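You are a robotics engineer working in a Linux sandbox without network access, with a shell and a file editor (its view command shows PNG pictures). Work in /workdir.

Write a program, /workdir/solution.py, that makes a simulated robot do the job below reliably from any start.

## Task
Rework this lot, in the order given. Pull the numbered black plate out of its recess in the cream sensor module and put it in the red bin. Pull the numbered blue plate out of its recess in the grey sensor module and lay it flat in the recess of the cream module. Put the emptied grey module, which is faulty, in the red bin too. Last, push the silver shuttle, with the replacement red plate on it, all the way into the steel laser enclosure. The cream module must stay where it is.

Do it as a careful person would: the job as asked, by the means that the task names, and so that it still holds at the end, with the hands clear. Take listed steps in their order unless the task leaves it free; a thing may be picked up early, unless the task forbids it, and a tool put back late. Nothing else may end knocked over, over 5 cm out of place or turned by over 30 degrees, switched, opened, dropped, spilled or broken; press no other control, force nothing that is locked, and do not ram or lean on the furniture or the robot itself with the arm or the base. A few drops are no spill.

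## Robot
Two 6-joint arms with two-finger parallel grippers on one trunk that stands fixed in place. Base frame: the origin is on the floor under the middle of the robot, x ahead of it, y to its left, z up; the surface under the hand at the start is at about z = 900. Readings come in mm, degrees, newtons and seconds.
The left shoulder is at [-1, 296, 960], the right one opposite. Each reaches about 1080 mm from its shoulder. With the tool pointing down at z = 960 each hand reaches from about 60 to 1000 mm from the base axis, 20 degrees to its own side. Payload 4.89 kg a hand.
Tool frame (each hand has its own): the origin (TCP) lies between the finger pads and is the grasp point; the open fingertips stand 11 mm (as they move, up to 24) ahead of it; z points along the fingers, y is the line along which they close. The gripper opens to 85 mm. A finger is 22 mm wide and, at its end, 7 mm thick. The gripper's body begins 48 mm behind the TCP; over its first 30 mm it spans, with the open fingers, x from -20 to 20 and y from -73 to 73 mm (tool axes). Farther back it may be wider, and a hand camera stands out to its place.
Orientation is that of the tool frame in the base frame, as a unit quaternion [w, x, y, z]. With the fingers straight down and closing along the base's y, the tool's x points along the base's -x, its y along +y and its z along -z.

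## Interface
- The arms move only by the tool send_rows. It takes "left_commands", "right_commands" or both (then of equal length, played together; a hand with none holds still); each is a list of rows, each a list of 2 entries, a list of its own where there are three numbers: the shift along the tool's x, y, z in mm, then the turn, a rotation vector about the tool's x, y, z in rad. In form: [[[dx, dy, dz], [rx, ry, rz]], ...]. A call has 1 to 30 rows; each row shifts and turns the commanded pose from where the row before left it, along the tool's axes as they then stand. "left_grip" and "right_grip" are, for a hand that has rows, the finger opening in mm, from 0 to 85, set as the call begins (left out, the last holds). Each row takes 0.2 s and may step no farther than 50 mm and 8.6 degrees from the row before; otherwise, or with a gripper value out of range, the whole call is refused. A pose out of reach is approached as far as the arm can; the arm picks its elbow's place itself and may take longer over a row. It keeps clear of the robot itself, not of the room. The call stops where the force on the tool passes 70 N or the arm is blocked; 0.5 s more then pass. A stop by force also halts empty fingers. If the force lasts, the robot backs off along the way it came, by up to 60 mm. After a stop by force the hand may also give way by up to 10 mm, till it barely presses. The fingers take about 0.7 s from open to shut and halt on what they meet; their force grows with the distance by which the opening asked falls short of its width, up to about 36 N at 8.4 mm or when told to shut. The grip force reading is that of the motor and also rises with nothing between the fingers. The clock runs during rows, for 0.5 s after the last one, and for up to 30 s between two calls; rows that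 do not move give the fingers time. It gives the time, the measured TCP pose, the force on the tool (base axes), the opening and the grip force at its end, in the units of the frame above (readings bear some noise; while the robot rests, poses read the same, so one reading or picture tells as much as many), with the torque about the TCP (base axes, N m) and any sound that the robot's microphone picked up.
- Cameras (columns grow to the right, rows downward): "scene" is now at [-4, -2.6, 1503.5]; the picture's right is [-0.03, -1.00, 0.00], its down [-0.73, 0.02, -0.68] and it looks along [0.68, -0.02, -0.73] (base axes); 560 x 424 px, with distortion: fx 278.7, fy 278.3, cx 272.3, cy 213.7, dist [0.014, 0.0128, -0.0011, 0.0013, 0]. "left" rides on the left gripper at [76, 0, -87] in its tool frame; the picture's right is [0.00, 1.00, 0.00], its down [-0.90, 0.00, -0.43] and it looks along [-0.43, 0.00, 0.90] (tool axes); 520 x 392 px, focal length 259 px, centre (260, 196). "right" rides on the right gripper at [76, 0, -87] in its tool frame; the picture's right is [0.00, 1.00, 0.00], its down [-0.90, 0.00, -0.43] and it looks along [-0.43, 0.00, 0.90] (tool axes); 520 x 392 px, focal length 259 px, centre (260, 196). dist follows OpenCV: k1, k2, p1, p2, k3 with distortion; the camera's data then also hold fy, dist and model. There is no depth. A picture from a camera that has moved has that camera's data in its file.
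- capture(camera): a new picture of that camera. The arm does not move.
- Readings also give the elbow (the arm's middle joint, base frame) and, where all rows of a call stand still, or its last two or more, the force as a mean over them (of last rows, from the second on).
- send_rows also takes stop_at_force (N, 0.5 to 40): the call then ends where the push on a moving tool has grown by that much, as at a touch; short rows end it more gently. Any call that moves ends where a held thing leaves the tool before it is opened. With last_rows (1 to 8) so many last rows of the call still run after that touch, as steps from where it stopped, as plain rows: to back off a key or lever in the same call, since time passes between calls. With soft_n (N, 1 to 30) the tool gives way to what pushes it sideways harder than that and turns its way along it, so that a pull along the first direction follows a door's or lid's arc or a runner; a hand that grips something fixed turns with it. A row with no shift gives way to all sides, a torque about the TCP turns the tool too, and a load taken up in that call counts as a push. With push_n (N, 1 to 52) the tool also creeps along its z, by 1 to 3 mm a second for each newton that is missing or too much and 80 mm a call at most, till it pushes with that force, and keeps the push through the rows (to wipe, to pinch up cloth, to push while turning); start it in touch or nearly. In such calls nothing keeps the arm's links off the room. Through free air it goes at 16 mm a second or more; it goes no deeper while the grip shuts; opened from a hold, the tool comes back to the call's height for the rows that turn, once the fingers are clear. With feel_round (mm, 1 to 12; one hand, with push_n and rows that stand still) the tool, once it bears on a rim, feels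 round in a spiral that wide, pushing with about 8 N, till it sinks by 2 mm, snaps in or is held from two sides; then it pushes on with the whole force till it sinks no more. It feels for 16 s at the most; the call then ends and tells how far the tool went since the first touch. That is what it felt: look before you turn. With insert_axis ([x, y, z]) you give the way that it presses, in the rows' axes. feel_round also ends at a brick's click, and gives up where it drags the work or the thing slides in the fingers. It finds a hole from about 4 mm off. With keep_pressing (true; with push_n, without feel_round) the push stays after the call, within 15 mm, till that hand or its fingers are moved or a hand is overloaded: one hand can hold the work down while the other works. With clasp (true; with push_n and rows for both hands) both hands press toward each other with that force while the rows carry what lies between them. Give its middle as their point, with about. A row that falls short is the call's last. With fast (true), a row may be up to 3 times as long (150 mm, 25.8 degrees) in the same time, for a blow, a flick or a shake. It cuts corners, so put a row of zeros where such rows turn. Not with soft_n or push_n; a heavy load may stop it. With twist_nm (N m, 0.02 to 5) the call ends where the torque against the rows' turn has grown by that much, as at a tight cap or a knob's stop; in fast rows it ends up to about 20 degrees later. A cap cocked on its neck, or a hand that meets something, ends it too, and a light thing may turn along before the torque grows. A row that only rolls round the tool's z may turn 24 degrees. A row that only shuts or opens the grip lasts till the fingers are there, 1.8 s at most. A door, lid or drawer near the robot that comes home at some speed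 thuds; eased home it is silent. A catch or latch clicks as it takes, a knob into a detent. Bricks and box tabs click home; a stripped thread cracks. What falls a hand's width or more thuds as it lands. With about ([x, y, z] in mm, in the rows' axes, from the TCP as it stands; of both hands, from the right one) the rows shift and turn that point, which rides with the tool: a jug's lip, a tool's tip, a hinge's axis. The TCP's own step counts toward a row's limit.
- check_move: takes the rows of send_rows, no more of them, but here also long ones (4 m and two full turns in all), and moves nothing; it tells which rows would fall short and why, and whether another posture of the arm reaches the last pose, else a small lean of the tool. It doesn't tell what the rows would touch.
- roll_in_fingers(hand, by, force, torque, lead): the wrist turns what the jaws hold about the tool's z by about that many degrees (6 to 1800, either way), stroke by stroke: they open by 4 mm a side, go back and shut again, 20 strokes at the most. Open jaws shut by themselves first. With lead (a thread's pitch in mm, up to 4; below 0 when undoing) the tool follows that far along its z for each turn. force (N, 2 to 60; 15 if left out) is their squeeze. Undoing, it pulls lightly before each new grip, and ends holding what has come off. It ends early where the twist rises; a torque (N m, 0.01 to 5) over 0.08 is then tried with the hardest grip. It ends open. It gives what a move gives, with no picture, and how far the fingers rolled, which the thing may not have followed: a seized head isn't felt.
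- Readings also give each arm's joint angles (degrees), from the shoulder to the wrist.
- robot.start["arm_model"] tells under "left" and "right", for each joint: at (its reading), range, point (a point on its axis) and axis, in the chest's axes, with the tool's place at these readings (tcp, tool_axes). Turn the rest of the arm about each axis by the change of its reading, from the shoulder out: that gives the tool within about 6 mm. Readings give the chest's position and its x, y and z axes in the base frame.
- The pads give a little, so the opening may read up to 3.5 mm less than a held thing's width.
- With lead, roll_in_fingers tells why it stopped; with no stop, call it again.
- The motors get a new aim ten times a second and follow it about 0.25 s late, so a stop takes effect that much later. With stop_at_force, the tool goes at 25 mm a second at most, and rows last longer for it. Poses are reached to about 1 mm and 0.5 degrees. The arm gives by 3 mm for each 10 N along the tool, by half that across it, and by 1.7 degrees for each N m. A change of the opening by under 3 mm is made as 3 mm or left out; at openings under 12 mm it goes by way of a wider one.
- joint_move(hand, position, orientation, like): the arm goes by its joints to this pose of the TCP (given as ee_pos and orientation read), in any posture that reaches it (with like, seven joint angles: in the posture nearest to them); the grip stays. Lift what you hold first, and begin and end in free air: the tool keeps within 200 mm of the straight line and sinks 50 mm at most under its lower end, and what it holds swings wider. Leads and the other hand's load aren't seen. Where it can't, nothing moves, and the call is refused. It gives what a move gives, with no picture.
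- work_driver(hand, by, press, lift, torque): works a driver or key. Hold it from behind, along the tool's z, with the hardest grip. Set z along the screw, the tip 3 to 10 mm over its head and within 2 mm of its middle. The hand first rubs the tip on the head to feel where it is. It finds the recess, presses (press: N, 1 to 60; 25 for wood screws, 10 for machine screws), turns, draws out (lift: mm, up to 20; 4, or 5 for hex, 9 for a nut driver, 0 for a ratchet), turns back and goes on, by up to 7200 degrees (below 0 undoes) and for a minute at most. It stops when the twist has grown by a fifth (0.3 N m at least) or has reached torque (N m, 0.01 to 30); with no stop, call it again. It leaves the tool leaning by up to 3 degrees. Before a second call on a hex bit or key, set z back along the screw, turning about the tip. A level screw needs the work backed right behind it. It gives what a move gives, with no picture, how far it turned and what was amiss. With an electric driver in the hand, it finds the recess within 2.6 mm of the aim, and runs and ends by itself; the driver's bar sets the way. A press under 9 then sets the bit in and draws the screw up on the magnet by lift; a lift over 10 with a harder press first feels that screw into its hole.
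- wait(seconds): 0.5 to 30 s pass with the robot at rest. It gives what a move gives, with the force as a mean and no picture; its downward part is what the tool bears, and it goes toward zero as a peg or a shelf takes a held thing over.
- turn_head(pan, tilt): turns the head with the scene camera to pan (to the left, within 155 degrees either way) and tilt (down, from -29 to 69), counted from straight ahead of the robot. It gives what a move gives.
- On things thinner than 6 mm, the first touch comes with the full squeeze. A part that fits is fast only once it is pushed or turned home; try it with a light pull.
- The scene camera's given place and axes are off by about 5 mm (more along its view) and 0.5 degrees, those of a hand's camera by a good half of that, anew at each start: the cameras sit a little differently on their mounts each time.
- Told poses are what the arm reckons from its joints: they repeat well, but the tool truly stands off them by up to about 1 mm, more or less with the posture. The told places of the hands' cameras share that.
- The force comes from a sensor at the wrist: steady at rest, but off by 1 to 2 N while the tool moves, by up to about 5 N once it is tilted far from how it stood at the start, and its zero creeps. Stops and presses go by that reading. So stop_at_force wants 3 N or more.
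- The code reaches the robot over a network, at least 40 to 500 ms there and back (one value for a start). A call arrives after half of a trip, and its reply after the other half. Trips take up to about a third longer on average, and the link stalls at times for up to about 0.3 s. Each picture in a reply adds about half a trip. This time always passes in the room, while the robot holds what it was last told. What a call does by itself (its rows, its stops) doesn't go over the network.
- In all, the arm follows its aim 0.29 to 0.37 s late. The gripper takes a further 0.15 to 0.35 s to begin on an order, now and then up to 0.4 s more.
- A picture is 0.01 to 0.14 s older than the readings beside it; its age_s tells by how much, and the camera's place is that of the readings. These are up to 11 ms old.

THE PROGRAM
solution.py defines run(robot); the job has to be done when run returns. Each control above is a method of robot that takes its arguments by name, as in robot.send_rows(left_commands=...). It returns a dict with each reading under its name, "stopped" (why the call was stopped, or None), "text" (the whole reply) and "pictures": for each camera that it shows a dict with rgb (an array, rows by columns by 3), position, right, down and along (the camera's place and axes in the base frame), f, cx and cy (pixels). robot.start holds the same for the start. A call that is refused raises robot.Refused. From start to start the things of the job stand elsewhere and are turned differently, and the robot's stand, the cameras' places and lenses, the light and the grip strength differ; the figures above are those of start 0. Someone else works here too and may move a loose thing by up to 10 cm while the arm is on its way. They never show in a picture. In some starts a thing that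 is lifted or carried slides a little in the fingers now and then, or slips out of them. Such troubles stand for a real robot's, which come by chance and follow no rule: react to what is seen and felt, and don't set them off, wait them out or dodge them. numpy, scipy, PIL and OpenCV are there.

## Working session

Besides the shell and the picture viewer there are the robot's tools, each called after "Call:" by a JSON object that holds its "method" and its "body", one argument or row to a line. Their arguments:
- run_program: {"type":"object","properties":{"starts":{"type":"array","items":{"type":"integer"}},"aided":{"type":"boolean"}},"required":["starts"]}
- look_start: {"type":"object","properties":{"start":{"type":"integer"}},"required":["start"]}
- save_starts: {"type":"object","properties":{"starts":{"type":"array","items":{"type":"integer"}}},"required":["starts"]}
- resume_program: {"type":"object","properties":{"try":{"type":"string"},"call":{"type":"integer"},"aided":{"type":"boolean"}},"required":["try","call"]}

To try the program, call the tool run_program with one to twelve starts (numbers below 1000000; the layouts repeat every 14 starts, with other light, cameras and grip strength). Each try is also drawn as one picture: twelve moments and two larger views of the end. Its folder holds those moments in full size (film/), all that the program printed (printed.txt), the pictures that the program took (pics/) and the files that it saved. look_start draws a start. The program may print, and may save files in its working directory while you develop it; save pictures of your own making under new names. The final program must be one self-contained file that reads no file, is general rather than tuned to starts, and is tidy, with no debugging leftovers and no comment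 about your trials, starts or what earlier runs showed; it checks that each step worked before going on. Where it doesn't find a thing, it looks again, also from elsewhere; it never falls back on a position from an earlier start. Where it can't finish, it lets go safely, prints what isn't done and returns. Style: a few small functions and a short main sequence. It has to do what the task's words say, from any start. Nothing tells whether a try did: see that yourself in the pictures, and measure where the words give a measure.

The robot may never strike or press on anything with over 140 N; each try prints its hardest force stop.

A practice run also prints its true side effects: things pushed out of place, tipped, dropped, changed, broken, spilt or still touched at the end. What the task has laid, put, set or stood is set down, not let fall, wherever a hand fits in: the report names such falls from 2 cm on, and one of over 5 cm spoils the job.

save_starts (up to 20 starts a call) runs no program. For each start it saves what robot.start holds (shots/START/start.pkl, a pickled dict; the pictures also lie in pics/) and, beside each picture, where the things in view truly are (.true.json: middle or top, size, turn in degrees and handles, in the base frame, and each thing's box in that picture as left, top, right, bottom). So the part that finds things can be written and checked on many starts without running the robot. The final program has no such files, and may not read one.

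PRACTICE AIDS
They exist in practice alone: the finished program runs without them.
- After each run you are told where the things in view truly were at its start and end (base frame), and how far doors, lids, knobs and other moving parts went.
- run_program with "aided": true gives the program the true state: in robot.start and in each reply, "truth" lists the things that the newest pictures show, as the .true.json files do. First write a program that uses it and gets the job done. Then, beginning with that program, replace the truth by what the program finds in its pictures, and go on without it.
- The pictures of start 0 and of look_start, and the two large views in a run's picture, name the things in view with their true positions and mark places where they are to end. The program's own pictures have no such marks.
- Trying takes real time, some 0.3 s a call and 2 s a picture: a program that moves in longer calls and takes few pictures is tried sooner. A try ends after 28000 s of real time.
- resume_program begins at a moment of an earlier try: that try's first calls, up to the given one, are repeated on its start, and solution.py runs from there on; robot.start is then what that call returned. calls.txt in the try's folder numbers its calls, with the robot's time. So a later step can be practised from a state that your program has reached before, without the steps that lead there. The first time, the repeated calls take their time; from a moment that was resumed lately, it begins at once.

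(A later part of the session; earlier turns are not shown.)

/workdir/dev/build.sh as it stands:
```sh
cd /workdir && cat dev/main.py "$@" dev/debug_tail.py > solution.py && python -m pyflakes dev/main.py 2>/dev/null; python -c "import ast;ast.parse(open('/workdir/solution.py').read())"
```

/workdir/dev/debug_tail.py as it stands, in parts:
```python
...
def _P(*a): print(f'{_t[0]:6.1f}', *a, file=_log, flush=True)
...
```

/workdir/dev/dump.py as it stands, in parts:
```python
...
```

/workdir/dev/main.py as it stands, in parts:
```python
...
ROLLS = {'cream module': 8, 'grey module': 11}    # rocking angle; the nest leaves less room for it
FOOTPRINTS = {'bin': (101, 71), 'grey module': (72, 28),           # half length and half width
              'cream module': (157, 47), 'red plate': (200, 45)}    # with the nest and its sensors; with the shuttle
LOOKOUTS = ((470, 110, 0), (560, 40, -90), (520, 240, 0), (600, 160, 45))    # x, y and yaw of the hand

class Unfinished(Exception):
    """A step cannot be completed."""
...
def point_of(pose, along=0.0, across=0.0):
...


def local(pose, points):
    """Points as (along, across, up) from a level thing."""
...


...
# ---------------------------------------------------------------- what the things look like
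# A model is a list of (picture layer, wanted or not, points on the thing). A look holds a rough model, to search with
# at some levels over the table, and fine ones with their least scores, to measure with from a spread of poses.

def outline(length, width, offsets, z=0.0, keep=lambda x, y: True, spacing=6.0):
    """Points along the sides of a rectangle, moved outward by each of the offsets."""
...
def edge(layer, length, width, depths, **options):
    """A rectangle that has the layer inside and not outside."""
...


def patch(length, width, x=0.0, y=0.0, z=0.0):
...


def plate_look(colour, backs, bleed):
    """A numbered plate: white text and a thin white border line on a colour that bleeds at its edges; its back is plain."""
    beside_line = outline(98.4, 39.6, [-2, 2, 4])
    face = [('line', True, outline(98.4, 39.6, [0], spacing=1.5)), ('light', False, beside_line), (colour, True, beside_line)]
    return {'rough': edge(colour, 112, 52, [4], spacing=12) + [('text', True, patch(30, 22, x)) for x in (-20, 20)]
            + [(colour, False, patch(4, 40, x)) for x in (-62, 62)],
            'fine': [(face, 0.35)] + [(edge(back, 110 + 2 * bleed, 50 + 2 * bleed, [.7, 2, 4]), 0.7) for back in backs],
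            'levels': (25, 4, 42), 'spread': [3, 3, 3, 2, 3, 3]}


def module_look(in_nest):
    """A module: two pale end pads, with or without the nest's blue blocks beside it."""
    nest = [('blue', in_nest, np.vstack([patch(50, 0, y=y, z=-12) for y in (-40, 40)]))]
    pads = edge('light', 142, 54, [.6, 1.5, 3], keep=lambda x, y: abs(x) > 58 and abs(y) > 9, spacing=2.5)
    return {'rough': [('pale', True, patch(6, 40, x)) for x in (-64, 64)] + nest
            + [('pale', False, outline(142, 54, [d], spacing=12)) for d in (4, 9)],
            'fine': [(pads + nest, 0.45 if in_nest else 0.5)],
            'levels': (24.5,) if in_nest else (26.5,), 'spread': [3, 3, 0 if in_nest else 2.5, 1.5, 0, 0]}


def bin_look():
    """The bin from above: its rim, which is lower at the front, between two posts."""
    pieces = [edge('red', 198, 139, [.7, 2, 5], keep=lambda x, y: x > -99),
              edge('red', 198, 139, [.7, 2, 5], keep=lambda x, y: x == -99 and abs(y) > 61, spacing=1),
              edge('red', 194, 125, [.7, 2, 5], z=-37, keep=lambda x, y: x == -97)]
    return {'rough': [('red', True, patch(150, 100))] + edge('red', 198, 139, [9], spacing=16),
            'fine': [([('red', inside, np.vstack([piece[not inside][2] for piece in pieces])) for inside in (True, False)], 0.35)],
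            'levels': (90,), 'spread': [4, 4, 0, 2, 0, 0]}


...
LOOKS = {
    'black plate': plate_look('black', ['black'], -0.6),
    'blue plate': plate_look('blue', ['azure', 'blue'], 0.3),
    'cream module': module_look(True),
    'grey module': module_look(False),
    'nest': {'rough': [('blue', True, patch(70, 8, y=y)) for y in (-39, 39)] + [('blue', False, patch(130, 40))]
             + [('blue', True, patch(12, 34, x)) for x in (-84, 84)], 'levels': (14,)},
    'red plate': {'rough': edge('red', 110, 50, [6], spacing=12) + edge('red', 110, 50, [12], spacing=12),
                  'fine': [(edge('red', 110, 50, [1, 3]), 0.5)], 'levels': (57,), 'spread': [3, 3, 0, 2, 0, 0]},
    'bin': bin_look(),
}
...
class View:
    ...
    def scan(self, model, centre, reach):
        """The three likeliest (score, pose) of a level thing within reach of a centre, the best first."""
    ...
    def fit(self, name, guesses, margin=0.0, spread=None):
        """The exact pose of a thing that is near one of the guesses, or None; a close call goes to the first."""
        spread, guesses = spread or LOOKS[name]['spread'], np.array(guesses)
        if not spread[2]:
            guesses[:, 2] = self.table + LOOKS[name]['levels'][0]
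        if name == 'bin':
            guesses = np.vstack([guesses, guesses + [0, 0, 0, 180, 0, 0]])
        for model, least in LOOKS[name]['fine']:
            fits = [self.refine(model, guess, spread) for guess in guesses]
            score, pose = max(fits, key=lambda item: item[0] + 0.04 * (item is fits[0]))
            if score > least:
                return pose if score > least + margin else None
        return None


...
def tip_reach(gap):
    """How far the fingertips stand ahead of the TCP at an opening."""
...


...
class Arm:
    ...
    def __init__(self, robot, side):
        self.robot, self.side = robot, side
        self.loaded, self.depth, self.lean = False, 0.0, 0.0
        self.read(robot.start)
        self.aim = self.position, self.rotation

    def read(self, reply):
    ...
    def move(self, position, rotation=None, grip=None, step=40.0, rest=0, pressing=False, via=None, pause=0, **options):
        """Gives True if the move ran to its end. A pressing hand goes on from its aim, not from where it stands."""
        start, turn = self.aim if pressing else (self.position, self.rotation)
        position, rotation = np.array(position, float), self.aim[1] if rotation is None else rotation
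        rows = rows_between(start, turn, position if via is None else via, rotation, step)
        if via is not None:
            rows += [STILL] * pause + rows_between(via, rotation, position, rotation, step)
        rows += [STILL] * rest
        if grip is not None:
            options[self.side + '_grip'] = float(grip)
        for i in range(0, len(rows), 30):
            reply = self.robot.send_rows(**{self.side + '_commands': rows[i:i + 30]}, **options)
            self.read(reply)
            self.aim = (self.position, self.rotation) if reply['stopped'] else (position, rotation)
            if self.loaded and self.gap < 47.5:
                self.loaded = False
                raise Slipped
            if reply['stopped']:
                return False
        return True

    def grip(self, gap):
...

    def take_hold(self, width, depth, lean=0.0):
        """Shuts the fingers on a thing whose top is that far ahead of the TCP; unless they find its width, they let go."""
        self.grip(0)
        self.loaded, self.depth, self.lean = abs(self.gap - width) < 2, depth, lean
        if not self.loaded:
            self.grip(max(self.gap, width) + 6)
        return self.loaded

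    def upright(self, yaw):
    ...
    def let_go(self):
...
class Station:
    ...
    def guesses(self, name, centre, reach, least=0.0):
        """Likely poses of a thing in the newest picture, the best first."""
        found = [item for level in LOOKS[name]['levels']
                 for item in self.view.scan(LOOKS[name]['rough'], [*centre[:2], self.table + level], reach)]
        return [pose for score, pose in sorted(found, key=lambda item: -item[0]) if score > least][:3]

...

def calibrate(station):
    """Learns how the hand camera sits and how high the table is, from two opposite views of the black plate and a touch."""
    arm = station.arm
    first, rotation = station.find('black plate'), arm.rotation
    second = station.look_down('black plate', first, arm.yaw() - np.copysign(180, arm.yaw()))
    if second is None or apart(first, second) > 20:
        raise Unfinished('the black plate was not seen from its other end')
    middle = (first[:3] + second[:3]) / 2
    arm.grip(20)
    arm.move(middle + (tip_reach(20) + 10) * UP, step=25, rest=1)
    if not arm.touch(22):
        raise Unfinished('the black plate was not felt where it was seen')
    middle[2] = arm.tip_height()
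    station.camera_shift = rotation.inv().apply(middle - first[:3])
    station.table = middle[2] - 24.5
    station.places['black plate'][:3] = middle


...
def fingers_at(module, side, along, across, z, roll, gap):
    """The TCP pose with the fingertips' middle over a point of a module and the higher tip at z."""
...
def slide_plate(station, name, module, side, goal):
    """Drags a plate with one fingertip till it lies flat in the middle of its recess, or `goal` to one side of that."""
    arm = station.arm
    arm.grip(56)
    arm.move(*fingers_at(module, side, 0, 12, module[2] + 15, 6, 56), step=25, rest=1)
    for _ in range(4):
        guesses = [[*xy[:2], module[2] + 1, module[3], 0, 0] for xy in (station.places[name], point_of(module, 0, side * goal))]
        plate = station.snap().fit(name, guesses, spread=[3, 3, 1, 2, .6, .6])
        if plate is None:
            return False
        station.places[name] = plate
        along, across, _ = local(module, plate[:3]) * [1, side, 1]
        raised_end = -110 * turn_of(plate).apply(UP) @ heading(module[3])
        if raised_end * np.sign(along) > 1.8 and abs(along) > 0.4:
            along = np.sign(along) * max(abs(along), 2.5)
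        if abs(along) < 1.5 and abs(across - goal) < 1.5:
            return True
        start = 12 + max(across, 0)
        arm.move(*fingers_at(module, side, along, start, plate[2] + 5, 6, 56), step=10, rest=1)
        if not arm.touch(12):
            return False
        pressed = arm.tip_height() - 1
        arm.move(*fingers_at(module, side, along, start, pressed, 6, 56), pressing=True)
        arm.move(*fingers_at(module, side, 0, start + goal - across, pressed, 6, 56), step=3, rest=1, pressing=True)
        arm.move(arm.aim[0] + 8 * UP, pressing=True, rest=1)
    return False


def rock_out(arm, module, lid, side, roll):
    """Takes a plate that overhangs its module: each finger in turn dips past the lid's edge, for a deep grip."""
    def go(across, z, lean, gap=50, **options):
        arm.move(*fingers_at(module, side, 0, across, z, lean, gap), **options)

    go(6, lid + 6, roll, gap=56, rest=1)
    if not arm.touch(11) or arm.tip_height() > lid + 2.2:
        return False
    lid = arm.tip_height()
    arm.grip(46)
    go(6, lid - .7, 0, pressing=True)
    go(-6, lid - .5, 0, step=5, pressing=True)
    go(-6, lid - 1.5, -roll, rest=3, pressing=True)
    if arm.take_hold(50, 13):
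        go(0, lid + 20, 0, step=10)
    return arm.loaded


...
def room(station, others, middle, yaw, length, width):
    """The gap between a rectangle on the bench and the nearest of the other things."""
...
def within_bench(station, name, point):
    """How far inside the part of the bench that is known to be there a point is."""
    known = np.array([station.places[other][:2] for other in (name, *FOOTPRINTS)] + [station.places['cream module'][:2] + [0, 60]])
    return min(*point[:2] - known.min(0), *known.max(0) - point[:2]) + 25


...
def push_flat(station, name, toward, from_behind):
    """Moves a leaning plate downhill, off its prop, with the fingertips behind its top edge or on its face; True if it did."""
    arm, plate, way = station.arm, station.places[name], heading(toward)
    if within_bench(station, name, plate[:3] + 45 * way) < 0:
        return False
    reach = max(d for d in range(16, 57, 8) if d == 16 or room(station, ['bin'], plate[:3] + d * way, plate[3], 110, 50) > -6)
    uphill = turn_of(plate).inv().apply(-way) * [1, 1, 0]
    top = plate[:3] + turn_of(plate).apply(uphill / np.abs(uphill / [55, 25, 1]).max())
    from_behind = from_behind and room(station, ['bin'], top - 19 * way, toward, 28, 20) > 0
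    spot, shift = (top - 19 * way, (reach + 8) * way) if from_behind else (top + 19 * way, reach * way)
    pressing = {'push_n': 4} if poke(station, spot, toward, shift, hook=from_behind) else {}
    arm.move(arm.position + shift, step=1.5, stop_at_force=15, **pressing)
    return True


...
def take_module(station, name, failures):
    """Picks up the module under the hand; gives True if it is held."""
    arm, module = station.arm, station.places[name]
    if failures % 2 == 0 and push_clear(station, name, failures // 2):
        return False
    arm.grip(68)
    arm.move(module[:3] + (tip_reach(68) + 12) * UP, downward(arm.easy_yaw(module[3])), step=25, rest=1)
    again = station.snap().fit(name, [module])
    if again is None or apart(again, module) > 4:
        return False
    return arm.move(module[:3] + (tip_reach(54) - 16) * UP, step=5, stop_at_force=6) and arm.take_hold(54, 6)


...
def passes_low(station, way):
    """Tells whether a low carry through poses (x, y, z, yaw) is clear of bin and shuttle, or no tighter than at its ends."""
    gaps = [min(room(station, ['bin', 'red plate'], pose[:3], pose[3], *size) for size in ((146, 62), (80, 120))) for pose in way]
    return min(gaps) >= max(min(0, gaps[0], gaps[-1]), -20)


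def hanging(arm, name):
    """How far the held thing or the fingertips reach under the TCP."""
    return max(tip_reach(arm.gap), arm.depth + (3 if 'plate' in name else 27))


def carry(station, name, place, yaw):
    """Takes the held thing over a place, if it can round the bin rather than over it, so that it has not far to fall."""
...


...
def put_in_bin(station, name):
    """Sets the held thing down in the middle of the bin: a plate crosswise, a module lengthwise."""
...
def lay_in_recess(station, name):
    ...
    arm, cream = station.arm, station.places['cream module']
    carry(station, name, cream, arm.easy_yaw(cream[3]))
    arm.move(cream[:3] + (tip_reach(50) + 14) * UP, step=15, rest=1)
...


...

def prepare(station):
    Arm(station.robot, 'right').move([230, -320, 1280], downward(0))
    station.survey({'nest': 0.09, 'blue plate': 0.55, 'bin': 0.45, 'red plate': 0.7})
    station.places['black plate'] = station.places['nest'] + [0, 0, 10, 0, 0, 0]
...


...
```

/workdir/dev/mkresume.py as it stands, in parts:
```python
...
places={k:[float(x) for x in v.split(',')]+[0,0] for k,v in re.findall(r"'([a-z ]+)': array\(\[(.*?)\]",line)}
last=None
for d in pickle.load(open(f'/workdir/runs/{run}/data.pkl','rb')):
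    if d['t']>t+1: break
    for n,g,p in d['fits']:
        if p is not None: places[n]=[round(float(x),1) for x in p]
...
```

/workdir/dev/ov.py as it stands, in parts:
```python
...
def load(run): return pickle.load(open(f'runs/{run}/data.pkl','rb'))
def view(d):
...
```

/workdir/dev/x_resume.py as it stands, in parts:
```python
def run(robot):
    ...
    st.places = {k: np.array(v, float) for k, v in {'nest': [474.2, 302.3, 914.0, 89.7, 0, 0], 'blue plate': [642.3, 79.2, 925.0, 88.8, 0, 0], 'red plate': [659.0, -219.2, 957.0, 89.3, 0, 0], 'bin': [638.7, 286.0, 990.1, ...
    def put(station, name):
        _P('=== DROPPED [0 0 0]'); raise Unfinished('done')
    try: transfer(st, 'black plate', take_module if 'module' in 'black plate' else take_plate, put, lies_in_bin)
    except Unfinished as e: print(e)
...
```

Call:
{"method": "run_program", "body": {
  "starts": [1010,1007,171],
  "aided": true
}}

```text
start 1010: the program ran to its end; ended at 309 s after 238 calls; force stops 0; side effects: none; picture: runs/046_start1010/film.png
truly, at the start (base frame, mm): marked plate middle [425.0, 251.0, 923.0], turned -90.0 degrees; reject bin middle [727.0, 149.0, 945.0], turned 176.0 degrees; marked plate middle [590.0, 30.0, 925.0], turned -90.0 degrees; recess of the cream module top [425.0, 251.0, 922.0], turned -90.0 degrees; sensor module middle [590.0, 30.0, 913.0], turned -90.0 degrees; marking shuttle middle [611.0, -234.0, 948.0], slid to 150.0 (shut 0.0, open 150.0); sensor module middle [425.0, 251.0, 911.0], turned -90.0 degrees; laser shutter middle [614.0, -331.0, 1098.0], slid to 99.2 (shut 0.0, open 100.0); right lid screw of the cream module middle [425.0, 187.0, 928.0], turned to 0.0 degrees (shut 0.0, open 1800.0); blank plate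 middle [610.0, -270.0, 955.0], turned -90.0 degrees
truly, at the end (base frame, mm): marked plate middle [426.0, 254.0, 923.0], turned -90.0 degrees; reject bin middle [727.0, 149.0, 945.0], turned 176.0 degrees; marked plate middle [590.0, 30.0, 925.0], turned -90.0 degrees; recess of the cream module top [426.0, 252.0, 922.0], turned -90.0 degrees; sensor module middle [590.0, 30.0, 913.0], turned -90.0 degrees; marking shuttle middle [611.0, -234.0, 948.0], slid to 150.0 (shut 0.0, open 150.0); sensor module middle [426.0, 252.0, 911.0], turned -90.0 degrees; left lid screw of the cream module middle [426.0, 316.0, 928.0], turned to 0.0 degrees (shut 0.0, open 1800.0); blue slotted tray middle [597.0, 567.0, 930.0], turned -90.0 degrees; black feed box middle [679.0, 587.0, 935.0], turned -90.0 degrees; laser shutter middle [614.0, -331.0, 1098.0], slid to 99.2 (shut 0.0, open 100.0)
truly, parts that move: marking shuttle slides from 0 (shut) to 150 (open) mm: 150 at the start, 150 to 150 on the way, 150 at the end; laser shutter slides from 0 (shut) to 100 (open) mm: 99.2 at the start, 99.2 to 99.2 on the way, 99.2 at the end; right lid screw of the cream module turns from 0 (shut) to 1800 (open) degrees: 0 at the start, 0 to 0 on the way, 0 at the end; left lid screw of the cream module turns from 0 (shut) to 1800 (open) degrees: 0 at the start, 0 to 0 on the way, 0 at the end; left lid screw of the grey module turns from 0 (shut) to 1800 (open) degrees: 0 at the start, 0 to 0 on the way, 0 at the end; right lid screw of the grey module turns from 0 (shut) to 1800 (open) degrees: 0 at the start, 0 to 0 on the way, 0 at the end

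start 1007: the program ran to its end; ended at 323 s after 223 calls; force stops 0; side effects: none; picture: runs/046_start1007/film.png
truly, at the start (base frame, mm): marked plate middle [475.0, 251.0, 923.0], turned -90.0 degrees; reject bin middle [641.0, 247.0, 945.0], turned 71.0 degrees; marked plate middle [640.0, 30.0, 925.0], turned -90.0 degrees; recess of the cream module top [475.0, 251.0, 922.0], turned -90.0 degrees; sensor module middle [640.0, 30.0, 913.0], turned -90.0 degrees; marking shuttle middle [661.0, -234.0, 948.0], slid to 150.0 (shut 0.0, open 150.0); sensor module middle [475.0, 251.0, 911.0], turned -90.0 degrees; laser shutter middle [664.0, -331.0, 1098.0], slid to 99.2 (shut 0.0, open 100.0); blank plate middle [660.0, -270.0, 955.0], turned -90.0 degrees; right lid screw of the cream module middle [475.0, 187.0, 928.0], turned to 0.0 degrees (shut 0.0, open 1800.0)
truly, at the end (base frame, mm): marked plate middle [497.0, 253.0, 923.0], turned -89.0 degrees; reject bin middle [672.0, 247.0, 945.0], turned 71.0 degrees; marked plate middle [640.0, 30.0, 925.0], turned -90.0 degrees; recess of the cream module top [474.0, 252.0, 922.0], turned -90.0 degrees; sensor module middle [640.0, 30.0, 913.0], turned -90.0 degrees; marking shuttle middle [661.0, -234.0, 948.0], slid to 150.0 (shut 0.0, open 150.0); sensor module middle [474.0, 252.0, 911.0], turned -90.0 degrees; right lid screw of the cream module middle [473.0, 188.0, 928.0], turned to 0.0 degrees (shut 0.0, open 1800.0); left lid screw of the cream module middle [474.0, 316.0, 928.0], turned to 0.0 degrees (shut 0.0, open 1800.0); blue slotted tray middle [647.0, 567.0, 930.0], turned -90.0 degrees; black feed box middle [729.0, 587.0, 935.0], turned -90.0 degrees
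truly, parts that move: marking shuttle slides from 0 (shut) to 150 (open) mm: 150 at the start, 150 to 150 on the way, 150 at the end; laser shutter slides from 0 (shut) to 100 (open) mm: 99.2 at the start, 99.2 to 99.2 on the way, 99.2 at the end; right lid screw of the cream module turns from 0 (shut) to 1800 (open) degrees: 0 at the start, 0 to 0 on the way, 0 at the end; left lid screw of the cream module turns from 0 (shut) to 1800 (open) degrees: 0 at the start, 0 to 0 on the way, 0 at the end; left lid screw of the grey module turns from 0 (shut) to 1800 (open) degrees: 0 at the start, 0 to 0 on the way, 0 at the end; right lid screw of the grey module turns from 0 (shut) to 1800 (open) degrees: 0 at the start, 0 to 0 on the way, 0 at the end

start 171: the program ran to its end; ended at 377 s after 248 calls; force stops 0; side effects: none; picture: runs/046_start171/film.png
truly, at the start (base frame, mm): marked plate middle [425.0, 251.0, 923.0], turned -90.0 degrees; reject bin middle [785.0, 136.0, 945.0], turned 19.0 degrees; marked plate middle [590.0, 30.0, 925.0], turned -90.0 degrees; recess of the cream module top [425.0, 251.0, 922.0], turned -90.0 degrees; sensor module middle [590.0, 30.0, 913.0], turned -90.0 degrees; marking shuttle middle [611.0, -234.0, 948.0], slid to 150.0 (shut 0.0, open 150.0); sensor module middle [425.0, 251.0, 911.0], turned -90.0 degrees; laser shutter middle [614.0, -331.0, 1098.0], slid to 99.2 (shut 0.0, open 100.0); right lid screw of the cream module middle [425.0, 187.0, 928.0], turned to 0.0 degrees (shut 0.0, open 1800.0); blank plate middle [610.0, -270.0, 955.0], turned -90.0 degrees
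truly, at the end (base frame, mm): marked plate middle [425.0, 252.0, 923.0], turned -91.0 degrees; reject bin middle [785.0, 136.0, 945.0], turned 19.0 degrees; marked plate middle [590.0, 30.0, 925.0], turned -90.0 degrees; recess of the cream module top [425.0, 251.0, 922.0], turned -91.0 degrees; sensor module middle [590.0, 30.0, 913.0], turned -90.0 degrees; marking shuttle middle [611.0, -234.0, 948.0], slid to 150.0 (shut 0.0, open 150.0); sensor module middle [425.0, 251.0, 911.0], turned -91.0 degrees; left lid screw of the cream module middle [426.0, 315.0, 928.0], turned to 0.0 degrees (shut 0.0, open 1800.0); blue slotted tray middle [597.0, 567.0, 930.0], turned -90.0 degrees; black feed box middle [679.0, 587.0, 935.0], turned -90.0 degrees; laser shutter middle [614.0, -331.0, 1098.0], slid to 99.2 (shut 0.0, open 100.0)
truly, parts that move: marking shuttle slides from 0 (shut) to 150 (open) mm: 150 at the start, 150 to 150 on the way, 150 at the end; laser shutter slides from 0 (shut) to 100 (open) mm: 99.2 at the start, 99.2 to 99.2 on the way, 99.2 at the end; right lid screw of the cream module turns from 0 (shut) to 1800 (open) degrees: 0 at the start, 0 to 0 on the way, 0 at the end; left lid screw of the cream module turns from 0 (shut) to 1800 (open) degrees: 0 at the start, 0 to 0 on the way, 0 at the end; left lid screw of the grey module turns from 0 (shut) to 1800 (open) degrees: 0 at the start, 0 to 0 on the way, 0 at the end; right lid screw of the grey module turns from 0 (shut) to 1800 (open) degrees: 0 at the start, 0 to 0 on the way, 0 at the end
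```

```bash
cd /workdir && for r in runs/046_*; do echo $r; grep -h "===" $r/log.txt; done
```

```text
runs/046_start1007
  85.4 === 0 t F0,1 z-0.6 g56 r7.9 | up F-1,2 z-0.2 g50 r0.2 | drag F-3,3 z-0.3 g50 r-0.1 | roll F-0,5 z0.2 g50 r-7.5 | hold F0,6 z0.2 g50 r-7.7
  85.4 ===   in hand depth 11.4 tilt [-0.6 -3.1]
 123.1 === 2.5 t F0,1 z-0.7 g56 r8.2 | up F-0,2 z2.1 g50 r-2.8 | drag F-1,-0 z1.2 g50 r-2.9 | roll F-1,6 z-0.7 g50 r-7.7 | hold F0,5 z-0.5 g50 r-7.9
 123.1 ===   in hand depth 11.2 tilt [-0.2 -3.1]
 161.8 === 0 t F-0,1 z-0.9 g56 r8.0 | up F-1,4 z-0.6 g50 r0.2 | drag F-3,3 z-0.9 g50 r-0.3 | roll F-0,5 z-0.1 g50 r-7.6 | hold F-1,5 z-0.4 g50 r-7.9
 161.8 ===   in hand depth 11.9 tilt [-0.2 -2.8]
 200.1 === 2.5 t F-1,1 z-1.0 g56 r7.8 | up F-0,3 z1.8 g50 r-2.3 | drag F-1,0 z0.4 g50 r-2.4 | roll F-1,6 z-0.2 g50 r-7.8 | hold F1,6 z-0.3 g50 r-7.6
 200.1 ===   in hand depth 11.4 tilt [-0.1 -3.4]
 237.6 === 0 t F-0,1 z-0.7 g56 r8.1 | up F-1,4 z-0.6 g50 r-0.0 | drag F-4,4 z-0.4 g50 r-0.5 | roll F-1,5 z-0.6 g50 r-7.8 | hold F-1,6 z-0.5 g50 r-8.1
 237.6 ===   in hand depth 11.0 tilt [-0.0 -2.5]
 276.7 === 2.5 t F-1,1 z-0.7 g56 r8.3 | up F-0,2 z1.8 g50 r-2.6 | drag F-1,-0 z0.6 g50 r-2.8 | roll F-1,6 z-0.7 g50 r-7.9 | hold F-0,5 z-0.6 g50 r-8.0
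 276.7 ===   in hand depth 11.3 tilt [-0.2 -2.8]
 315.5 === 0 t F-1,1 z-1.0 g56 r8.1 | up F-2,3 z-0.5 g50 r0.1 | drag F-24,8 z0.8 g50 r-1.5 | roll F-21,24 z6.3 g50 r-8.4 | hold F-22,25 z6.6 g50 r-8.4
 315.5 ===   in hand depth 13.3 tilt [ -0.3 -10.6]
 317.4 === slipped
 322.5 === lost
runs/046_start1010
  59.1 === 0 t F-0,0 z-1.4 g56 r7.9 | up F0,4 z-1.2 g50 r0.3 | drag F-3,4 z-1.0 g50 r-0.3 | roll F0,4 z-1.2 g50 r-7.9 | hold F-1,4 z-1.1 g50 r-8.0
  59.1 ===   in hand depth 10.6 tilt [ 0.5 -1.4]
  93.5 === 2.5 t F0,1 z-1.5 g56 r7.9 | up F-2,3 z0.9 g50 r-2.3 | drag F-0,0 z-0.3 g50 r-2.4 | roll F1,5 z-1.2 g50 r-7.7 | hold F1,6 z-1.1 g50 r-7.5
  93.5 ===   in hand depth 10.8 tilt [ 0.4 -1.7]
 127.6 === 0 t F-0,0 z-1.1 g56 r7.8 | up F-1,2 z-0.7 g50 r-0.0 | drag F-3,4 z-0.5 g50 r-0.4 | roll F-1,4 z-0.7 g50 r-7.8 | hold F-1,4 z-0.6 g50 r-7.8
 127.6 ===   in hand depth 10.9 tilt [ 0.3 -2.0]
 161.8 === 2.5 t F-0,1 z-1.3 g56 r8.3 | up F-2,4 z1.4 g50 r-2.3 | drag F-0,-0 z-0.1 g50 r-2.6 | roll F-0,6 z-1.1 g50 r-7.9 | hold F-1,6 z-1.0 g50 r-7.9
 161.8 ===   in hand depth 10.6 tilt [ 0.4 -1.9]
 196.7 === 0 t F-0,1 z-1.6 g56 r8.0 | up F0,2 z-1.2 g50 r0.6 | drag F-2,4 z-1.0 g50 r-0.2 | roll F-0,6 z-1.3 g50 r-7.8 | hold F1,6 z-1.1 g50 r-7.7
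 196.7 ===   in hand depth 10.8 tilt [ 0.1 -2.4]
 230.9 === 2.5 t F0,0 z-1.6 g56 r8.2 | up F-1,3 z1.3 g50 r-2.4 | drag F0,-0 z-0.0 g50 r-2.6 | roll F-1,6 z-1.3 g50 r-7.9 | hold F-1,6 z-1.1 g50 r-8.0
 230.9 ===   in hand depth 10.6 tilt [ 0.2 -1.8]
 265.3 === 0 t F0,0 z-1.4 g56 r8.1 | up F1,2 z-0.9 g50 r0.0 | drag F-2,4 z-0.9 g50 r-0.3 | roll F-0,5 z-1.0 g50 r-7.8 | hold F-1,4 z-0.9 g50 r-7.8
 265.3 ===   in hand depth 10.6 tilt [ 0.3 -2.6]
 299.9 === 2.5 t F-0,1 z-1.4 g56 r8.1 | up F-1,4 z1.5 g50 r-2.5 | drag F-0,0 z-0.2 g50 r-2.7 | roll F1,6 z-1.0 g50 r-7.9 | hold F1,6 z-0.8 g50 r-7.9
 299.9 ===   in hand depth 10.3 tilt [ 0.4 -2.1]
runs/046_start171
  79.5 === slide failed
 102.3 === 2.5 t F-1,1 z-1.4 g56 r8.0 | up F-0,3 z1.1 g50 r-2.4 | drag F-0,-1 z-0.2 g50 r-2.5 | roll F1,5 z-1.3 g50 r-7.7 | hold F1,5 z-1.2 g50 r-7.8
 102.3 ===   in hand depth 10.6 tilt [-0.6 -3.0]
 152.7 === slide failed
 190.4 === 2.5 t F-1,1 z-1.5 g56 r8.2 | up F-1,3 z1.0 g50 r-2.2 | drag F-0,1 z-0.1 g50 r-2.4 | roll F0,5 z-0.9 g50 r-7.7 | hold F1,5 z-0.8 g50 r-7.9
 190.4 ===   in hand depth 10.7 tilt [-0.8 -2.7]
 240.3 === 0 t F-1,0 z-1.5 g56 r8.1 | up F1,3 z-1.1 g50 r0.3 | drag F-3,4 z-1.0 g50 r-0.2 | roll F1,5 z-0.7 g50 r-7.8 | hold F1,5 z-0.8 g50 r-7.6
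 240.3 ===   in hand depth 10.7 tilt [-0.7 -3.1]
 283.2 === 2.5 t F-1,1 z-1.2 g56 r8.3 | up F-3,4 z1.7 g50 r-2.7 | drag F-0,-1 z0.2 g50 r-2.8 | roll F1,4 z-0.9 g50 r-8.2 | hold F1,5 z-0.8 g50 r-8.1
 283.2 ===   in hand depth 10.4 tilt [-0.4 -2.0]
 323.6 === 0 t F-0,1 z-1.8 g56 r7.8 | up F-1,2 z-1.2 g50 r0.5 | drag F-3,4 z-1.1 g50 r0.0 | roll F0,5 z-1.3 g50 r-7.6 | hold F2,6 z-1.2 g50 r-7.5
 323.6 ===   in hand depth 10.8 tilt [-0.8 -2.0]
 365.9 === 2.5 t F-0,1 z-1.5 g56 r7.9 | up F-1,2 z0.9 g50 r-2.1 | drag F-0,-1 z-0.2 g50 r-2.3 | roll F0,4 z-1.0 g50 r-7.7 | hold F-0,5 z-0.9 g50 r-7.7
 365.9 ===   in hand depth 10.8 tilt [-0.2 -2.8]
```

```bash
cd /workdir && grep -B12 "slide failed" runs/046_start171/log.txt | cut -c1-170
```

```text
  44.0   #6 fit cream module [424.7 250.0 923.8  89.8   0.0   0.0] score 0.60 0.60 err [-0.3 -1.0 -0.7] yaw -0.2 tilt 0
  44.0 make_room
  44.0 slide_plate black plate -1.0 7.5
  48.8   #7 fit black plate [424.9 250.4 924.8 -90.4  -0.6  -0.2] score 0.74 0.52 err [-0.1 -0.6  0.3] yaw -0.4 tilt 0
  52.7     stop touch  [410.9 250.5 940.6] gap 56.4 F [-0.9, -0.1, 1.2]
  56.8   #8 fit black plate [419.2 250.7 924.9 -90.4  -0.6  -0.2] score 0.69 0.69 err [ 0.2 -0.3  0.4] yaw -0.4 tilt 0
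  60.8     stop touch  [404.8 250.4 940.7] gap 56.4 F [-0.5, -0.1, 0.7]
  64.5   #9 fit black plate [419.3 250.5 925.1 -90.3  -0.6  -0.3] score 0.67 0.67 err [ 0.3 -0.5  0.6] yaw -0.3 tilt 0
  68.3     stop touch  [405.2 250.9 940.6] gap 56.4 F [-0.3, -0.1, 0.4]
  72.0   #10 fit black plate [419.2 250.5 925.1 -90.3  -0.6  -0.3] score 0.68 0.68 err [ 0.2 -0.5  0.6] yaw -0.3 tilt 0
  75.8     stop touch  [405.0 249.9 940.9] gap 56.4 F [-0.4, -0.4, 0.8]
  79.5 slide_plate -> False
  79.5 === slide failed
--
 117.2   #15 fit black plate [424.1 249.4 924.3 -89.9   0.9  -0.2] score 0.65 err [ 0.1 -1.6 -0.2] yaw 0.1 tilt 0
 117.2   #15 fit cream module [424.9 250.1 923.8 -90.5   0.0   0.0] score 0.59 0.59 err [-0.1 -0.9 -0.7] yaw -0.5 tilt 0
 117.2 slide_plate black plate -1.0 7.5
 122.0   #16 fit black plate [424.6 250.2 924.6 -90.1  -0.6  -0.5] score 0.74 0.74 err [ 0.6 -0.8  0.1] yaw -0.1 tilt 0
 125.9     stop touch  [410.5 250.3 940.5] gap 56.4 F [-0.4, -0.1, 1.2]
 129.9   #17 fit black plate [419.2 250.3 925.0 -90.3  -0.6  -0.2] score 0.67 0.67 err [ 0.2 -0.7  0.5] yaw -0.3 tilt 0
 133.8     stop touch  [405.4 250.2 940.8] gap 56.4 F [-0.8, 0.1, 1.0]
 137.4   #18 fit black plate [419.1 250.2 925.0 -90.4  -0.6  -0.4] score 0.67 0.67 err [ 0.1 -0.8  0.5] yaw -0.4 tilt 0
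 141.3     stop touch  [404.5 249.9 940.4] gap 56.4 F [-0.5, -0.3, 0.7]
 145.0   #19 fit black plate [419.4 250.4 925.1 -90.4  -0.6  -0.3] score 0.67 0.67 err [ 0.4 -0.6  0.6] yaw -0.4 tilt 0
 149.0     stop touch  [404.7 250.8 940.8] gap 56.4 F [-0.8, -0.2, 0.6]
 152.7 slide_plate -> False
 152.7 === slide failed
```

```bash
cd /workdir && cp dev/main.py dev/main_v5.py && python - <<'EOF'
p='dev/main.py'; s=open(p).read()
def rep(a,b,n=1):
    global s
    assert s.count(a)==n,(a,s.count(a))
    s=s.replace(a,b)

# constants
rep('''FOOTPRINTS = {'bin': (101, 71), 'grey module': (72, 28),           # half length and half width
              'cream module': (157, 47), 'red plate': (200, 45)}    # with the nest and its sensors; with the shuttle
''','''PLATE, MODULE = [(50, 3)], [(54, 27), (24, 54)]    # width and height, for each way that the thing can lie
FOOTPRINTS = {'bin': (101, 71), 'grey module': (72, 28), 'feed box': (193, 243),    # half length and half width
              'cream module': (157, 47), 'red plate': (200, 45)}    # with the nest and its sensors; with the shuttle
TALL = ['bin', 'feed box']
''')
# looks
rep('''# A model is a list of (picture layer, wanted or not, points on the thing). A look holds a rough model, to search with
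# at some levels over the table, and fine ones with their least scores, to measure with from a spread of poses.''',
'''# A model is a list of (picture layer, wanted or not, points on the thing). A look holds rough models to search with, by
# their level over the table, and fine ones with their least scores, to measure with from a spread of poses.''')
rep('''    return {'rough': edge(colour, 112, 52, [4], spacing=12) + [('text', True, patch(30, 22, x)) for x in (-20, 20)]
            + [(colour, False, patch(4, 40, x)) for x in (-62, 62)],
            'fine': [(face, 0.35)] + [(edge(back, 110 + 2 * bleed, 50 + 2 * bleed, [.7, 2, 4]), 0.7) for back in backs],
            'levels': (25, 4, 42), 'spread': [3, 3, 3, 2, 3, 3]}
''','''    rough = edge(colour, 112, 52, [4], spacing=12) + [('text', True, patch(30, 22, x)) for x in (-20, 20)] \\
        + [(colour, False, patch(4, 40, x)) for x in (-62, 62)]
    return {'rough': dict.fromkeys((25, 4, 42), rough), 'spread': [3, 3, 3, 2, 3, 3],
            'fine': [(face, 0.35)] + [(edge(back, 110 + 2 * bleed, 50 + 2 * bleed, [.7, 2, 4]), 0.7) for back in backs]}
''')
rep('''    """A module: two pale end pads, with or without the nest's blue blocks beside it."""
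    nest = [('blue', in_nest, np.vstack([patch(50, 0, y=y, z=-12) for y in (-40, 40)]))]
    pads = edge('light', 142, 54, [.6, 1.5, 3], keep=lambda x, y: abs(x) > 58 and abs(y) > 9, spacing=2.5)
    return {'rough': [('pale', True, patch(6, 40, x)) for x in (-64, 64)] + nest
            + [('pale', False, outline(142, 54, [d], spacing=12)) for d in (4, 9)],
            'fine': [(pads + nest, 0.45 if in_nest else 0.5)],
            'levels': (24.5,) if in_nest else (26.5,), 'spread': [3, 3, 0 if in_nest else 2.5, 1.5, 0, 0]}
''','''    """A module: two pale end pads, with or without the nest's blue blocks beside it; fallen on its side, a pale bar."""
    nest = [('blue', in_nest, np.vstack([patch(50, 0, y=y, z=-12) for y in (-40, 40)]))]
    pads = edge('light', 142, 54, [.6, 1.5, 3], keep=lambda x, y: abs(x) > 58 and abs(y) > 9, spacing=2.5) + nest
    rough = [('pale', True, patch(6, 40, x)) for x in (-64, 64)] + nest \\
        + [('pale', False, outline(142, 54, [d], spacing=12)) for d in (4, 9)]
    if in_nest:
        return {'rough': {24.5: rough}, 'fine': [(pads, 0.45)], 'spread': [3, 3, 0, 1.5, 0, 0]}
    bar = [('pale', True, patch(130, 14)), ('green', True, outline(142, 24, [6, 12], spacing=12))]
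    return {'rough': {26.5: rough, 54: bar}, 'fine': [(pads, 0.5), (edge('pale', 142, 24, [1, 2.5, 5]), 0.5)],
            'spread': [3, 3, 2.5, 1.5, 0, 0]}
''')
rep('''    return {'rough': [('red', True, patch(150, 100))] + edge('red', 198, 139, [9], spacing=16),
            'fine': [([('red', inside, np.vstack([piece[not inside][2] for piece in pieces])) for inside in (True, False)], 0.35)],
            'levels': (90,), 'spread': [4, 4, 0, 2, 0, 0]}
''','''    rim = [('red', inside, np.vstack([piece[not inside][2] for piece in pieces])) for inside in (True, False)]
    return {'rough': {90: [('red', True, patch(150, 100))] + edge('red', 198, 139, [9], spacing=16)},
            'fine': [(rim, 0.35)], 'spread': [4, 4, 0, 2, 0, 0]}
''')
rep('''    'nest': {'rough': [('blue', True, patch(70, 8, y=y)) for y in (-39, 39)] + [('blue', False, patch(130, 40))]
             + [('blue', True, patch(12, 34, x)) for x in (-84, 84)], 'levels': (14,)},
    'red plate': {'rough': edge('red', 110, 50, [6], spacing=12) + edge('red', 110, 50, [12], spacing=12),
                  'fine': [(edge('red', 110, 50, [1, 3]), 0.5)], 'levels': (57,), 'spread': [3, 3, 0, 2, 0, 0]},
''','''    'nest': {'rough': {14: [('blue', True, patch(70, 8, y=y)) for y in (-39, 39)] + [('blue', False, patch(130, 40))]
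                       + [('blue', True, patch(12, 34, x)) for x in (-84, 84)]}},
    'red plate': {'rough': {57: edge('red', 110, 50, [6], spacing=12) + edge('red', 110, 50, [12], spacing=12)},
                  'fine': [(edge('red', 110, 50, [1, 3]), 0.5)], 'spread': [3, 3, 0, 2, 0, 0]},
''')
rep("guesses[:, 2] = self.table + LOOKS[name]['levels'][0]","guesses[:, 2] = self.table + min(LOOKS[name]['rough'])")
rep('''        found = [item for level in LOOKS[name]['levels']
                 for item in self.view.scan(LOOKS[name]['rough'], [*centre[:2], self.table + level], reach)]''',
'''        found = [item for level, model in LOOKS[name]['rough'].items()
                 for item in self.view.scan(model, [*centre[:2], self.table + level], reach)]''')
# arm
rep("        self.loaded, self.depth, self.lean = False, 0.0, 0.0\n","        self.loaded, self.width, self.height, self.depth, self.lean = False, 0.0, 0.0, 0.0, 0.0\n")
rep("if self.loaded and self.gap < 47.5:","if self.loaded and self.gap < self.width - 3:")
rep('''    def take_hold(self, width, depth, lean=0.0):
        """Shuts the fingers on a thing whose top is that far ahead of the TCP; unless they find its width, they let go."""
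        self.grip(0)
        self.loaded, self.depth, self.lean = abs(self.gap - width) < 2, depth, lean
        if not self.loaded:
            self.grip(max(self.gap, width) + 6)
        return self.loaded
''','''    def take_hold(self, sizes, depth, lean=0.0):
        """Shuts the fingers on a thing whose top is that far ahead of the TCP; unless they find its width, they let go."""
        self.grip(0)
        self.width, self.height = min(sizes, key=lambda size: abs(size[0] - self.gap))
        self.loaded, self.depth, self.lean = abs(self.gap - self.width) < 2, depth, lean
        if not self.loaded:
            self.grip(max(self.gap, self.width) + 6)
        return self.loaded

    def hanging(self):
        """How far the held thing or the fingertips reach under the TCP."""
        return max(tip_reach(self.gap), self.depth + self.height)
''')
rep('''def hanging(arm, name):
    """How far the held thing or the fingertips reach under the TCP."""
    return max(tip_reach(arm.gap), arm.depth + (3 if 'plate' in name else 27))


''','')
rep("hanging(arm, name)","arm.hanging()",2)
rep("def carry(station, name, place, yaw):","def carry(station, place, yaw):")
rep("carry(station, name, place, yaw)","carry(station, place, yaw)")
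rep("carry(station, name, cream,","carry(station, cream,")
rep("arm.take_hold(50, ","arm.take_hold(PLATE, ",2)
rep("arm.take_hold(54, 6)","arm.take_hold(MODULE, 6)")
# slide and rock
rep('''        arm.move(*fingers_at(module, side, 0, start + goal - across, pressed, 6, 56), step=3, rest=1, pressing=True)''',
'''        end = start + goal - across + np.clip(goal - across, -1, 1)
        arm.move(*fingers_at(module, side, 0, end, pressed, 6, 56), step=3, rest=1, pressing=True)''')
rep('''        arm.move(*fingers_at(module, side, 0, across, z, lean, gap), **options)
''','''        return arm.move(*fingers_at(module, side, 0, across, z, lean, gap), **options)
''')
rep('''    go(6, lid - .7, 0, pressing=True)
    go(-6, lid - .5, 0, step=5, pressing=True)
''','''    go(6, lid + 1.9, -3, pressing=True)
    if not go(-6, lid + 2.1, -3, step=4, pressing=True, stop_at_force=6):
        arm.let_go()
        return False
''')
# feed box
rep('''    known = np.array([station.places[other][:2] for other in (name, *FOOTPRINTS)] + [station.places['cream module'][:2] + [0, 60]])''',
'''    known = np.array([station.places[other][:2] for other in (name, *FOOTPRINTS)])''')
rep("room(station, ['bin'], ","room(station, TALL, ",4)
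rep("room(station, ['bin', 'red plate'], ","room(station, TALL + ['red plate'], ")
rep("is clear of bin and shuttle, or","is clear of the tall things, or")
rep('''    calibrate(station)


def bin_black''','''    calibrate(station)
    cream = station.places['black plate']
    along, across, _ = np.sign(local(cream, station.places['grey module'][:3]))
    station.places['feed box'] = np.array([*point_of(cream, -336 * along, 254 * across), cream[3], 0, 0])


def bin_black''')
rep('''def prepare(station):
''','''def prepare(station):
    """Takes the right hand out of the way and finds the things; the feed box adjoins the nest, away from the grey module."""
''')
open(p,'w').write(s)
EOF
grep -n "'levels'\|hanging" dev/*.py | grep -v main_v | head -20; awk 'length>135' dev/main.py; python -c "
import sys; sys.path.insert(0,'dev'); import main"; cat dev/regress.py | head -40; cat dev/ov.py
```

```text
dev/main.py:302:    def hanging(self):
dev/main.py:704:    z = station.table + LOW + arm.hanging()
dev/main.py:737:        yaw, floor = arm.easy_yaw(bin_[3] + turn), station.table + arm.hanging()
dev/x_drops.py:16:    arm.move([p[0], p[1], station.table + LOW + hanging(arm, name)], step=20)
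    return [(layer, not inside, points) for keep in halves for layer, inside, points in edge('green', 191, 132, [3, 5], z=-90, keep=keep)]
import sys,glob,pickle,time;sys.path.insert(0,'/workdir/dev')
from ov import *
from multiprocessing import Pool
np.set_printoptions(precision=1,suppress=True,floatmode='fixed',linewidth=200)
TN = {'black plate': ('marked plate', 1.5), 'blue plate': ('marked plate', 1.5), 'cream module': ('sensor module', 13.5), 'grey module': ('sensor module', 13.5), 'bin': ('reject bin', 45), 'red plate': ('blank plate', 2)}
_r=M.View.refine
def rf(s,*a,**k):
    o=_r(s,*a,**k);s.sc.append(o[0]);return o
M.View.refine=rf
def one(run):
    out=[]
    for d in load(run):
        if 'origin' not in d or not d['truth'] or d['n']<3: continue
        v=view(d)
        for name,gs,p0 in d['fits']:
            if len(sys.argv)>2 and name not in sys.argv[2]: continue
            ts=[t for t in d['truth'] if t['name']==TN[name][0]]
            if not ts: continue
            v.sc=[];p=v.fit(name,gs)
            ref=gs[0] if p is None else p
            t=min(ts,key=lambda t:np.linalg.norm(ref[:3]-t['centre']))
            tr=np.array([*t['centre'],t['yaw']+90*(name=='bin')])+[0,0,TN[name][1],0]
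            f=lambda p: None if p is None else np.array([*(p[:3]-tr[:3]),M.wrap(p[3]-tr[3])])
            out.append(dict(run=run,n=d['n'],name=name,e=f(p),e0=f(p0),p=p,g=[f(g) for g in gs],tilt=t['tilt'],score=max(v.sc[-len(gs)*(1+(name=='bin')):]),pos=d['pos'],gap=d['gap']))
    return out
if __name__=='__main__':
    runs=[r.split('/')[1] for r in sorted(glob.glob('runs/*/data.pkl'))];runs=[r for r in runs if r>=sys.argv[1]]
    R=sum(Pool(2).map(one,runs,1),[]);pickle.dump(R,open('/tmp/reg.pkl','wb'));print(len(R))
import pickle,sys,importlib,numpy as np,cv2
sys.path.insert(0,'dev')
import main as M
from dump import sheet
def load(run): return pickle.load(open(f'runs/{run}/data.pkl','rb'))
def view(d):
    v=M.View(d['pic'],0.,900.); v.origin=d.get('origin',v.origin); return v
def overlay(d,name,pose,layer=None,k=3,crop=None,kind='fine'):
    v=view(d)
    im=d['pic']['rgb'] if layer is None else cv2.cvtColor((v.layers[layer]*255).astype(np.uint8),cv2.COLOR_GRAY2RGB)
    im=cv2.resize(im,None,fx=k,fy=k,interpolation=cv2.INTER_CUBIC);allp=[]
    if pose is not None:
      for l,w,p in (M.LOOKS[name][kind][0][0] if kind=='fine' else M.LOOKS[name][kind]):
        q=(pose[:3]+M.turn_of(pose).apply(p)-v.origin)@v.matrix.T;q=(q[:,:2]/q[:,2:]+.5)*k-.5;allp.append(q)
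        for a in q: cv2.circle(im,tuple(np.round(a).astype(int)),1,(255,255,0) if w else (255,0,255),-1)
    if crop: x0,y0,x1,y1=crop;im=im[y0*k:y1*k,x0*k:x1*k]
    return im
def fitted(d,name): return [f[2] for f in d['fits'] if f[0]==name][-1]
```

```bash
cd /workdir && sed -i 's/hanging(arm, name)/arm.hanging()/' dev/x_drops.py && sed -i "s/carry(station, name, /carry(station, /" dev/x_*.py && python - <<'EOF'
import sys; sys.path.insert(0,'dev')
from ov import *
np.set_printoptions(precision=1,suppress=True,floatmode='fixed')
D=load('045_start170')
class S(M.Station):
    def __init__(s): s.table=900.
st=S()
for n in range(34,43):
    d=D[n]; v=view(d); st.view=v
    c=np.array([711,54,928,0,0,0.])
    found=[(round(float(sc),2),p[:4]) for level,model in M.LOOKS['grey module']['rough'].items() for sc,p in v.scan(model,[711,54,900+level],170)]
    print(n,sorted(found,key=lambda x:-x[0])[:3])
    g=st.guesses('grey module',c,120)
    sc=[]; r=v.refine
    def rf(*a,**k): o=r(*a,**k); sc.append(round(float(o[0]),2)); return o
    v.refine=rf
    print('   ',v.fit('grey module',[c]+g),sc)
print([t for t in D[35]['truth'] if 'module' in t['name']])
EOF
```

```text
34 [(0.44, array([861.1, 132.0, 954.0,  92.5])), (0.4, array([860.4, 150.8, 954.0,  88.9])), (0.35, array([864.0, 188.2, 954.0,  89.8]))]
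    None [0.24, 0.42, 0.36, 0.37, 0.0, 0.33, 0.35, 0.45]
35 [(0.72, array([676.8,  17.3, 954.0, 168.4])), (0.49, array([728.0,   6.6, 954.0, 168.9])), (0.46, array([687.5, -73.6, 926.5,  76.8]))]
    [673.3  14.6 955.4 169.0   0.0   0.0] [0.37, 0.45, 0.34, 0.38, 0.21, 0.88, 0.72, 0.66]
36 [(0.89, array([675.4,  17.0, 954.0, 169.1])), (0.58, array([731.4,   5.9, 954.0, 168.8])), (0.57, array([625.2,  26.8, 954.0, 168.8]))]
    [676.5  12.2 953.0 169.5   0.0   0.0] [0.33, 0.39, 0.35, 0.32, 0.2, 0.8, 0.62, 0.61]
37 [(0.54, array([703.0,   5.4, 954.0,  -5.1])), (0.48, array([861.8, -39.8, 954.0,  93.7])), (0.45, array([755.4,  -1.8, 954.0, 172.2]))]
    [683.1  12.8 949.2 169.3   0.0   0.0] [0.25, 0.28, 0.34, 0.33, 0.25, 0.62, 0.5, 0.24]
38 [(1.0, array([674.6,  14.2, 954.0, 169.0])), (0.71, array([732.5,  72.4, 926.5,  87.8])), (0.64, array([725.5,   4.4, 954.0, 163.2]))]
    [675.9  16.7 952.7 169.2   0.0   0.0] [0.31, 0.41, 0.4, 0.34, 0.26, 0.87, 0.27, 0.66]
39 [(0.59, array([675.1,  14.2, 954.0, 167.7])), (0.54, array([735.6, -75.5, 926.5, 100.8])), (0.49, array([671.9, -62.6, 926.5,  94.3]))]
    [673.9  15.0 955.2 168.7   0.0   0.0] [0.31, 0.44, 0.37, 0.36, 0.0, 0.87, 0.33, 0.28]
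40 [(1.0, array([674.9,  15.1, 954.0, 169.4])), (0.77, array([647.9,  20.5, 954.0, 171.0])), (0.63, array([736.0,  72.8, 926.5,  87.4]))]
    [677.7  14.8 953.2 169.0   0.0   0.0] [0.31, 0.41, 0.35, 0.37, 0.25, 0.85, 0.8, 0.25]
41 [(0.57, array([678.7,  15.0, 954.0, 166.0])), (0.54, array([736.2, -76.0, 926.5, 101.0])), (0.5, array([669.0, -64.4, 926.5,  98.2]))]
    [673.8  14.8 955.1 168.8   0.0   0.0] [0.31, 0.43, 0.35, 0.32, 0.0, 0.84, 0.33, 0.57]
42 [(0.71, array([677.2,  13.5, 954.0, 168.8])), (0.53, array([735.9, -75.0, 926.5, 100.4])), (0.49, array([728.9,   2.8, 954.0, 167.8]))]
    [674.5  11.3 955.0 169.6   0.0   0.0] [0.38, 0.41, 0.37, 0.31, 0.03, 0.78, 0.61, 0.57]
[{'name': 'recess of the cream module', 'top': [424.0, 251.0, 922.0], 'size': [114.0, 54.0], 'yaw': -90.0}, {'name': 'sensor module', 'centre': [674.0, 12.0, 927.0], 'size': [142.0, 54.0, 27.0], 'yaw': -11.0, 'tilt': 90, 'foot_top_z': [900.0, 954.0]}, {'name': 'sensor module', 'centre': [424.0, 251.0, 911.0], 'size': [142.0, 54.0, 27.0], 'yaw': -90.0, 'tilt': 0, 'foot_top_z': [898.0, 925.0]}, {'name': 'right lid screw of the cream module', 'centre': [424.0, 187.0, 928.0], 'moves': 'turns', 'axis': [0.0, 0.0, -1.0], 'pivot': [424.0, 187.0, 926.0], 'now': 0.0, 'shut_open': [0.0, 1800.0]}]
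```

```bash
cd /workdir && sed -i "s/(edge('pale', 142, 24, \[1, 2.5, 5\]), 0.5)/(edge('pale', 142, 24, [1, 2.5, 5]), 0.7)/" dev/main.py && python - <<'EOF'
p='dev/mkresume.py'; s=open(p).read()
s=s.replace('''    def put(station, name):
        _P('=== DROPPED [0 0 0]'); raise Unfinished('done')
''','''    cream = st.places['cream module']
    along, across, _ = np.sign(local(cream, np.array([cream[0] + 165, cream[1] - 221, 0])))
    st.places['feed box'] = np.array([*point_of(cream, -336 * along, 254 * across), cream[3], 0, 0])
    def put(station, name):
        if {len(sys.argv)>5}: return put_in_bin(station, name)
        _P('=== DROPPED [0 0 0]'); raise Unfinished('done')
''')
open(p,'w').write(s)
EOF
python dev/mkresume.py 045_start170 209 'grey module' 10 put && sed -i "s/^    try: transfer/    st.places['grey module'][:2] = 711, 54\n    try: transfer/" dev/x_resume.py && cat dev/x_resume.py && sh dev/build.sh dev/x_resume.py
```

```text
call 131

def run(robot):
    st = Station(robot); st.camera_shift = np.array([5.0, 0.1, -6.2]); st.table = 899.8
    st.places = {k: np.array(v, float) for k, v in {'nest': [425.3, 249.9, 914.0, 89.8, 0, 0], 'blue plate': [424.7, 251.9, 926.0, -90.5, -0.4, -0.2], 'bin': [726.7, 151.6, 989.8, 266.3, 0.0, 0.0], 'red plate': [617.4, -258.6, 957.0, 88.6, 0, 0], 'black plate': [724.9, 151.3, 912.3, -4.0, 5.5, 14.4], 'cream module': [424.2, 251.9, 924.3, -90.0, 0.0, 0.0], 'grey module': [699.3, -25.1, 1039.9, -3.5, -5.3, -0.6]}.items()}
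    cream = st.places['cream module']
    along, across, _ = np.sign(local(cream, np.array([cream[0] + 165, cream[1] - 221, 0])))
    st.places['feed box'] = np.array([*point_of(cream, -336 * along, 254 * across), cream[3], 0, 0])
    def put(station, name):
        if True: return put_in_bin(station, name)
        _P('=== DROPPED [0 0 0]'); raise Unfinished('done')
    st.places['grey module'][:2] = 711, 54
    try: transfer(st, 'grey module', take_module if 'module' in 'grey module' else take_plate, put, lies_in_bin)
    except Unfinished as e: print(e)
TRIES = 10
```

```bash
cd /workdir && sed -i "s/st.places\['grey module'\]\[:2\] = 711, 54/st.places['grey module'][:] = 711, 54, 928, -40, 0, 0/" dev/x_resume.py && sh dev/build.sh dev/x_resume.py
```

```text
(no output)
```

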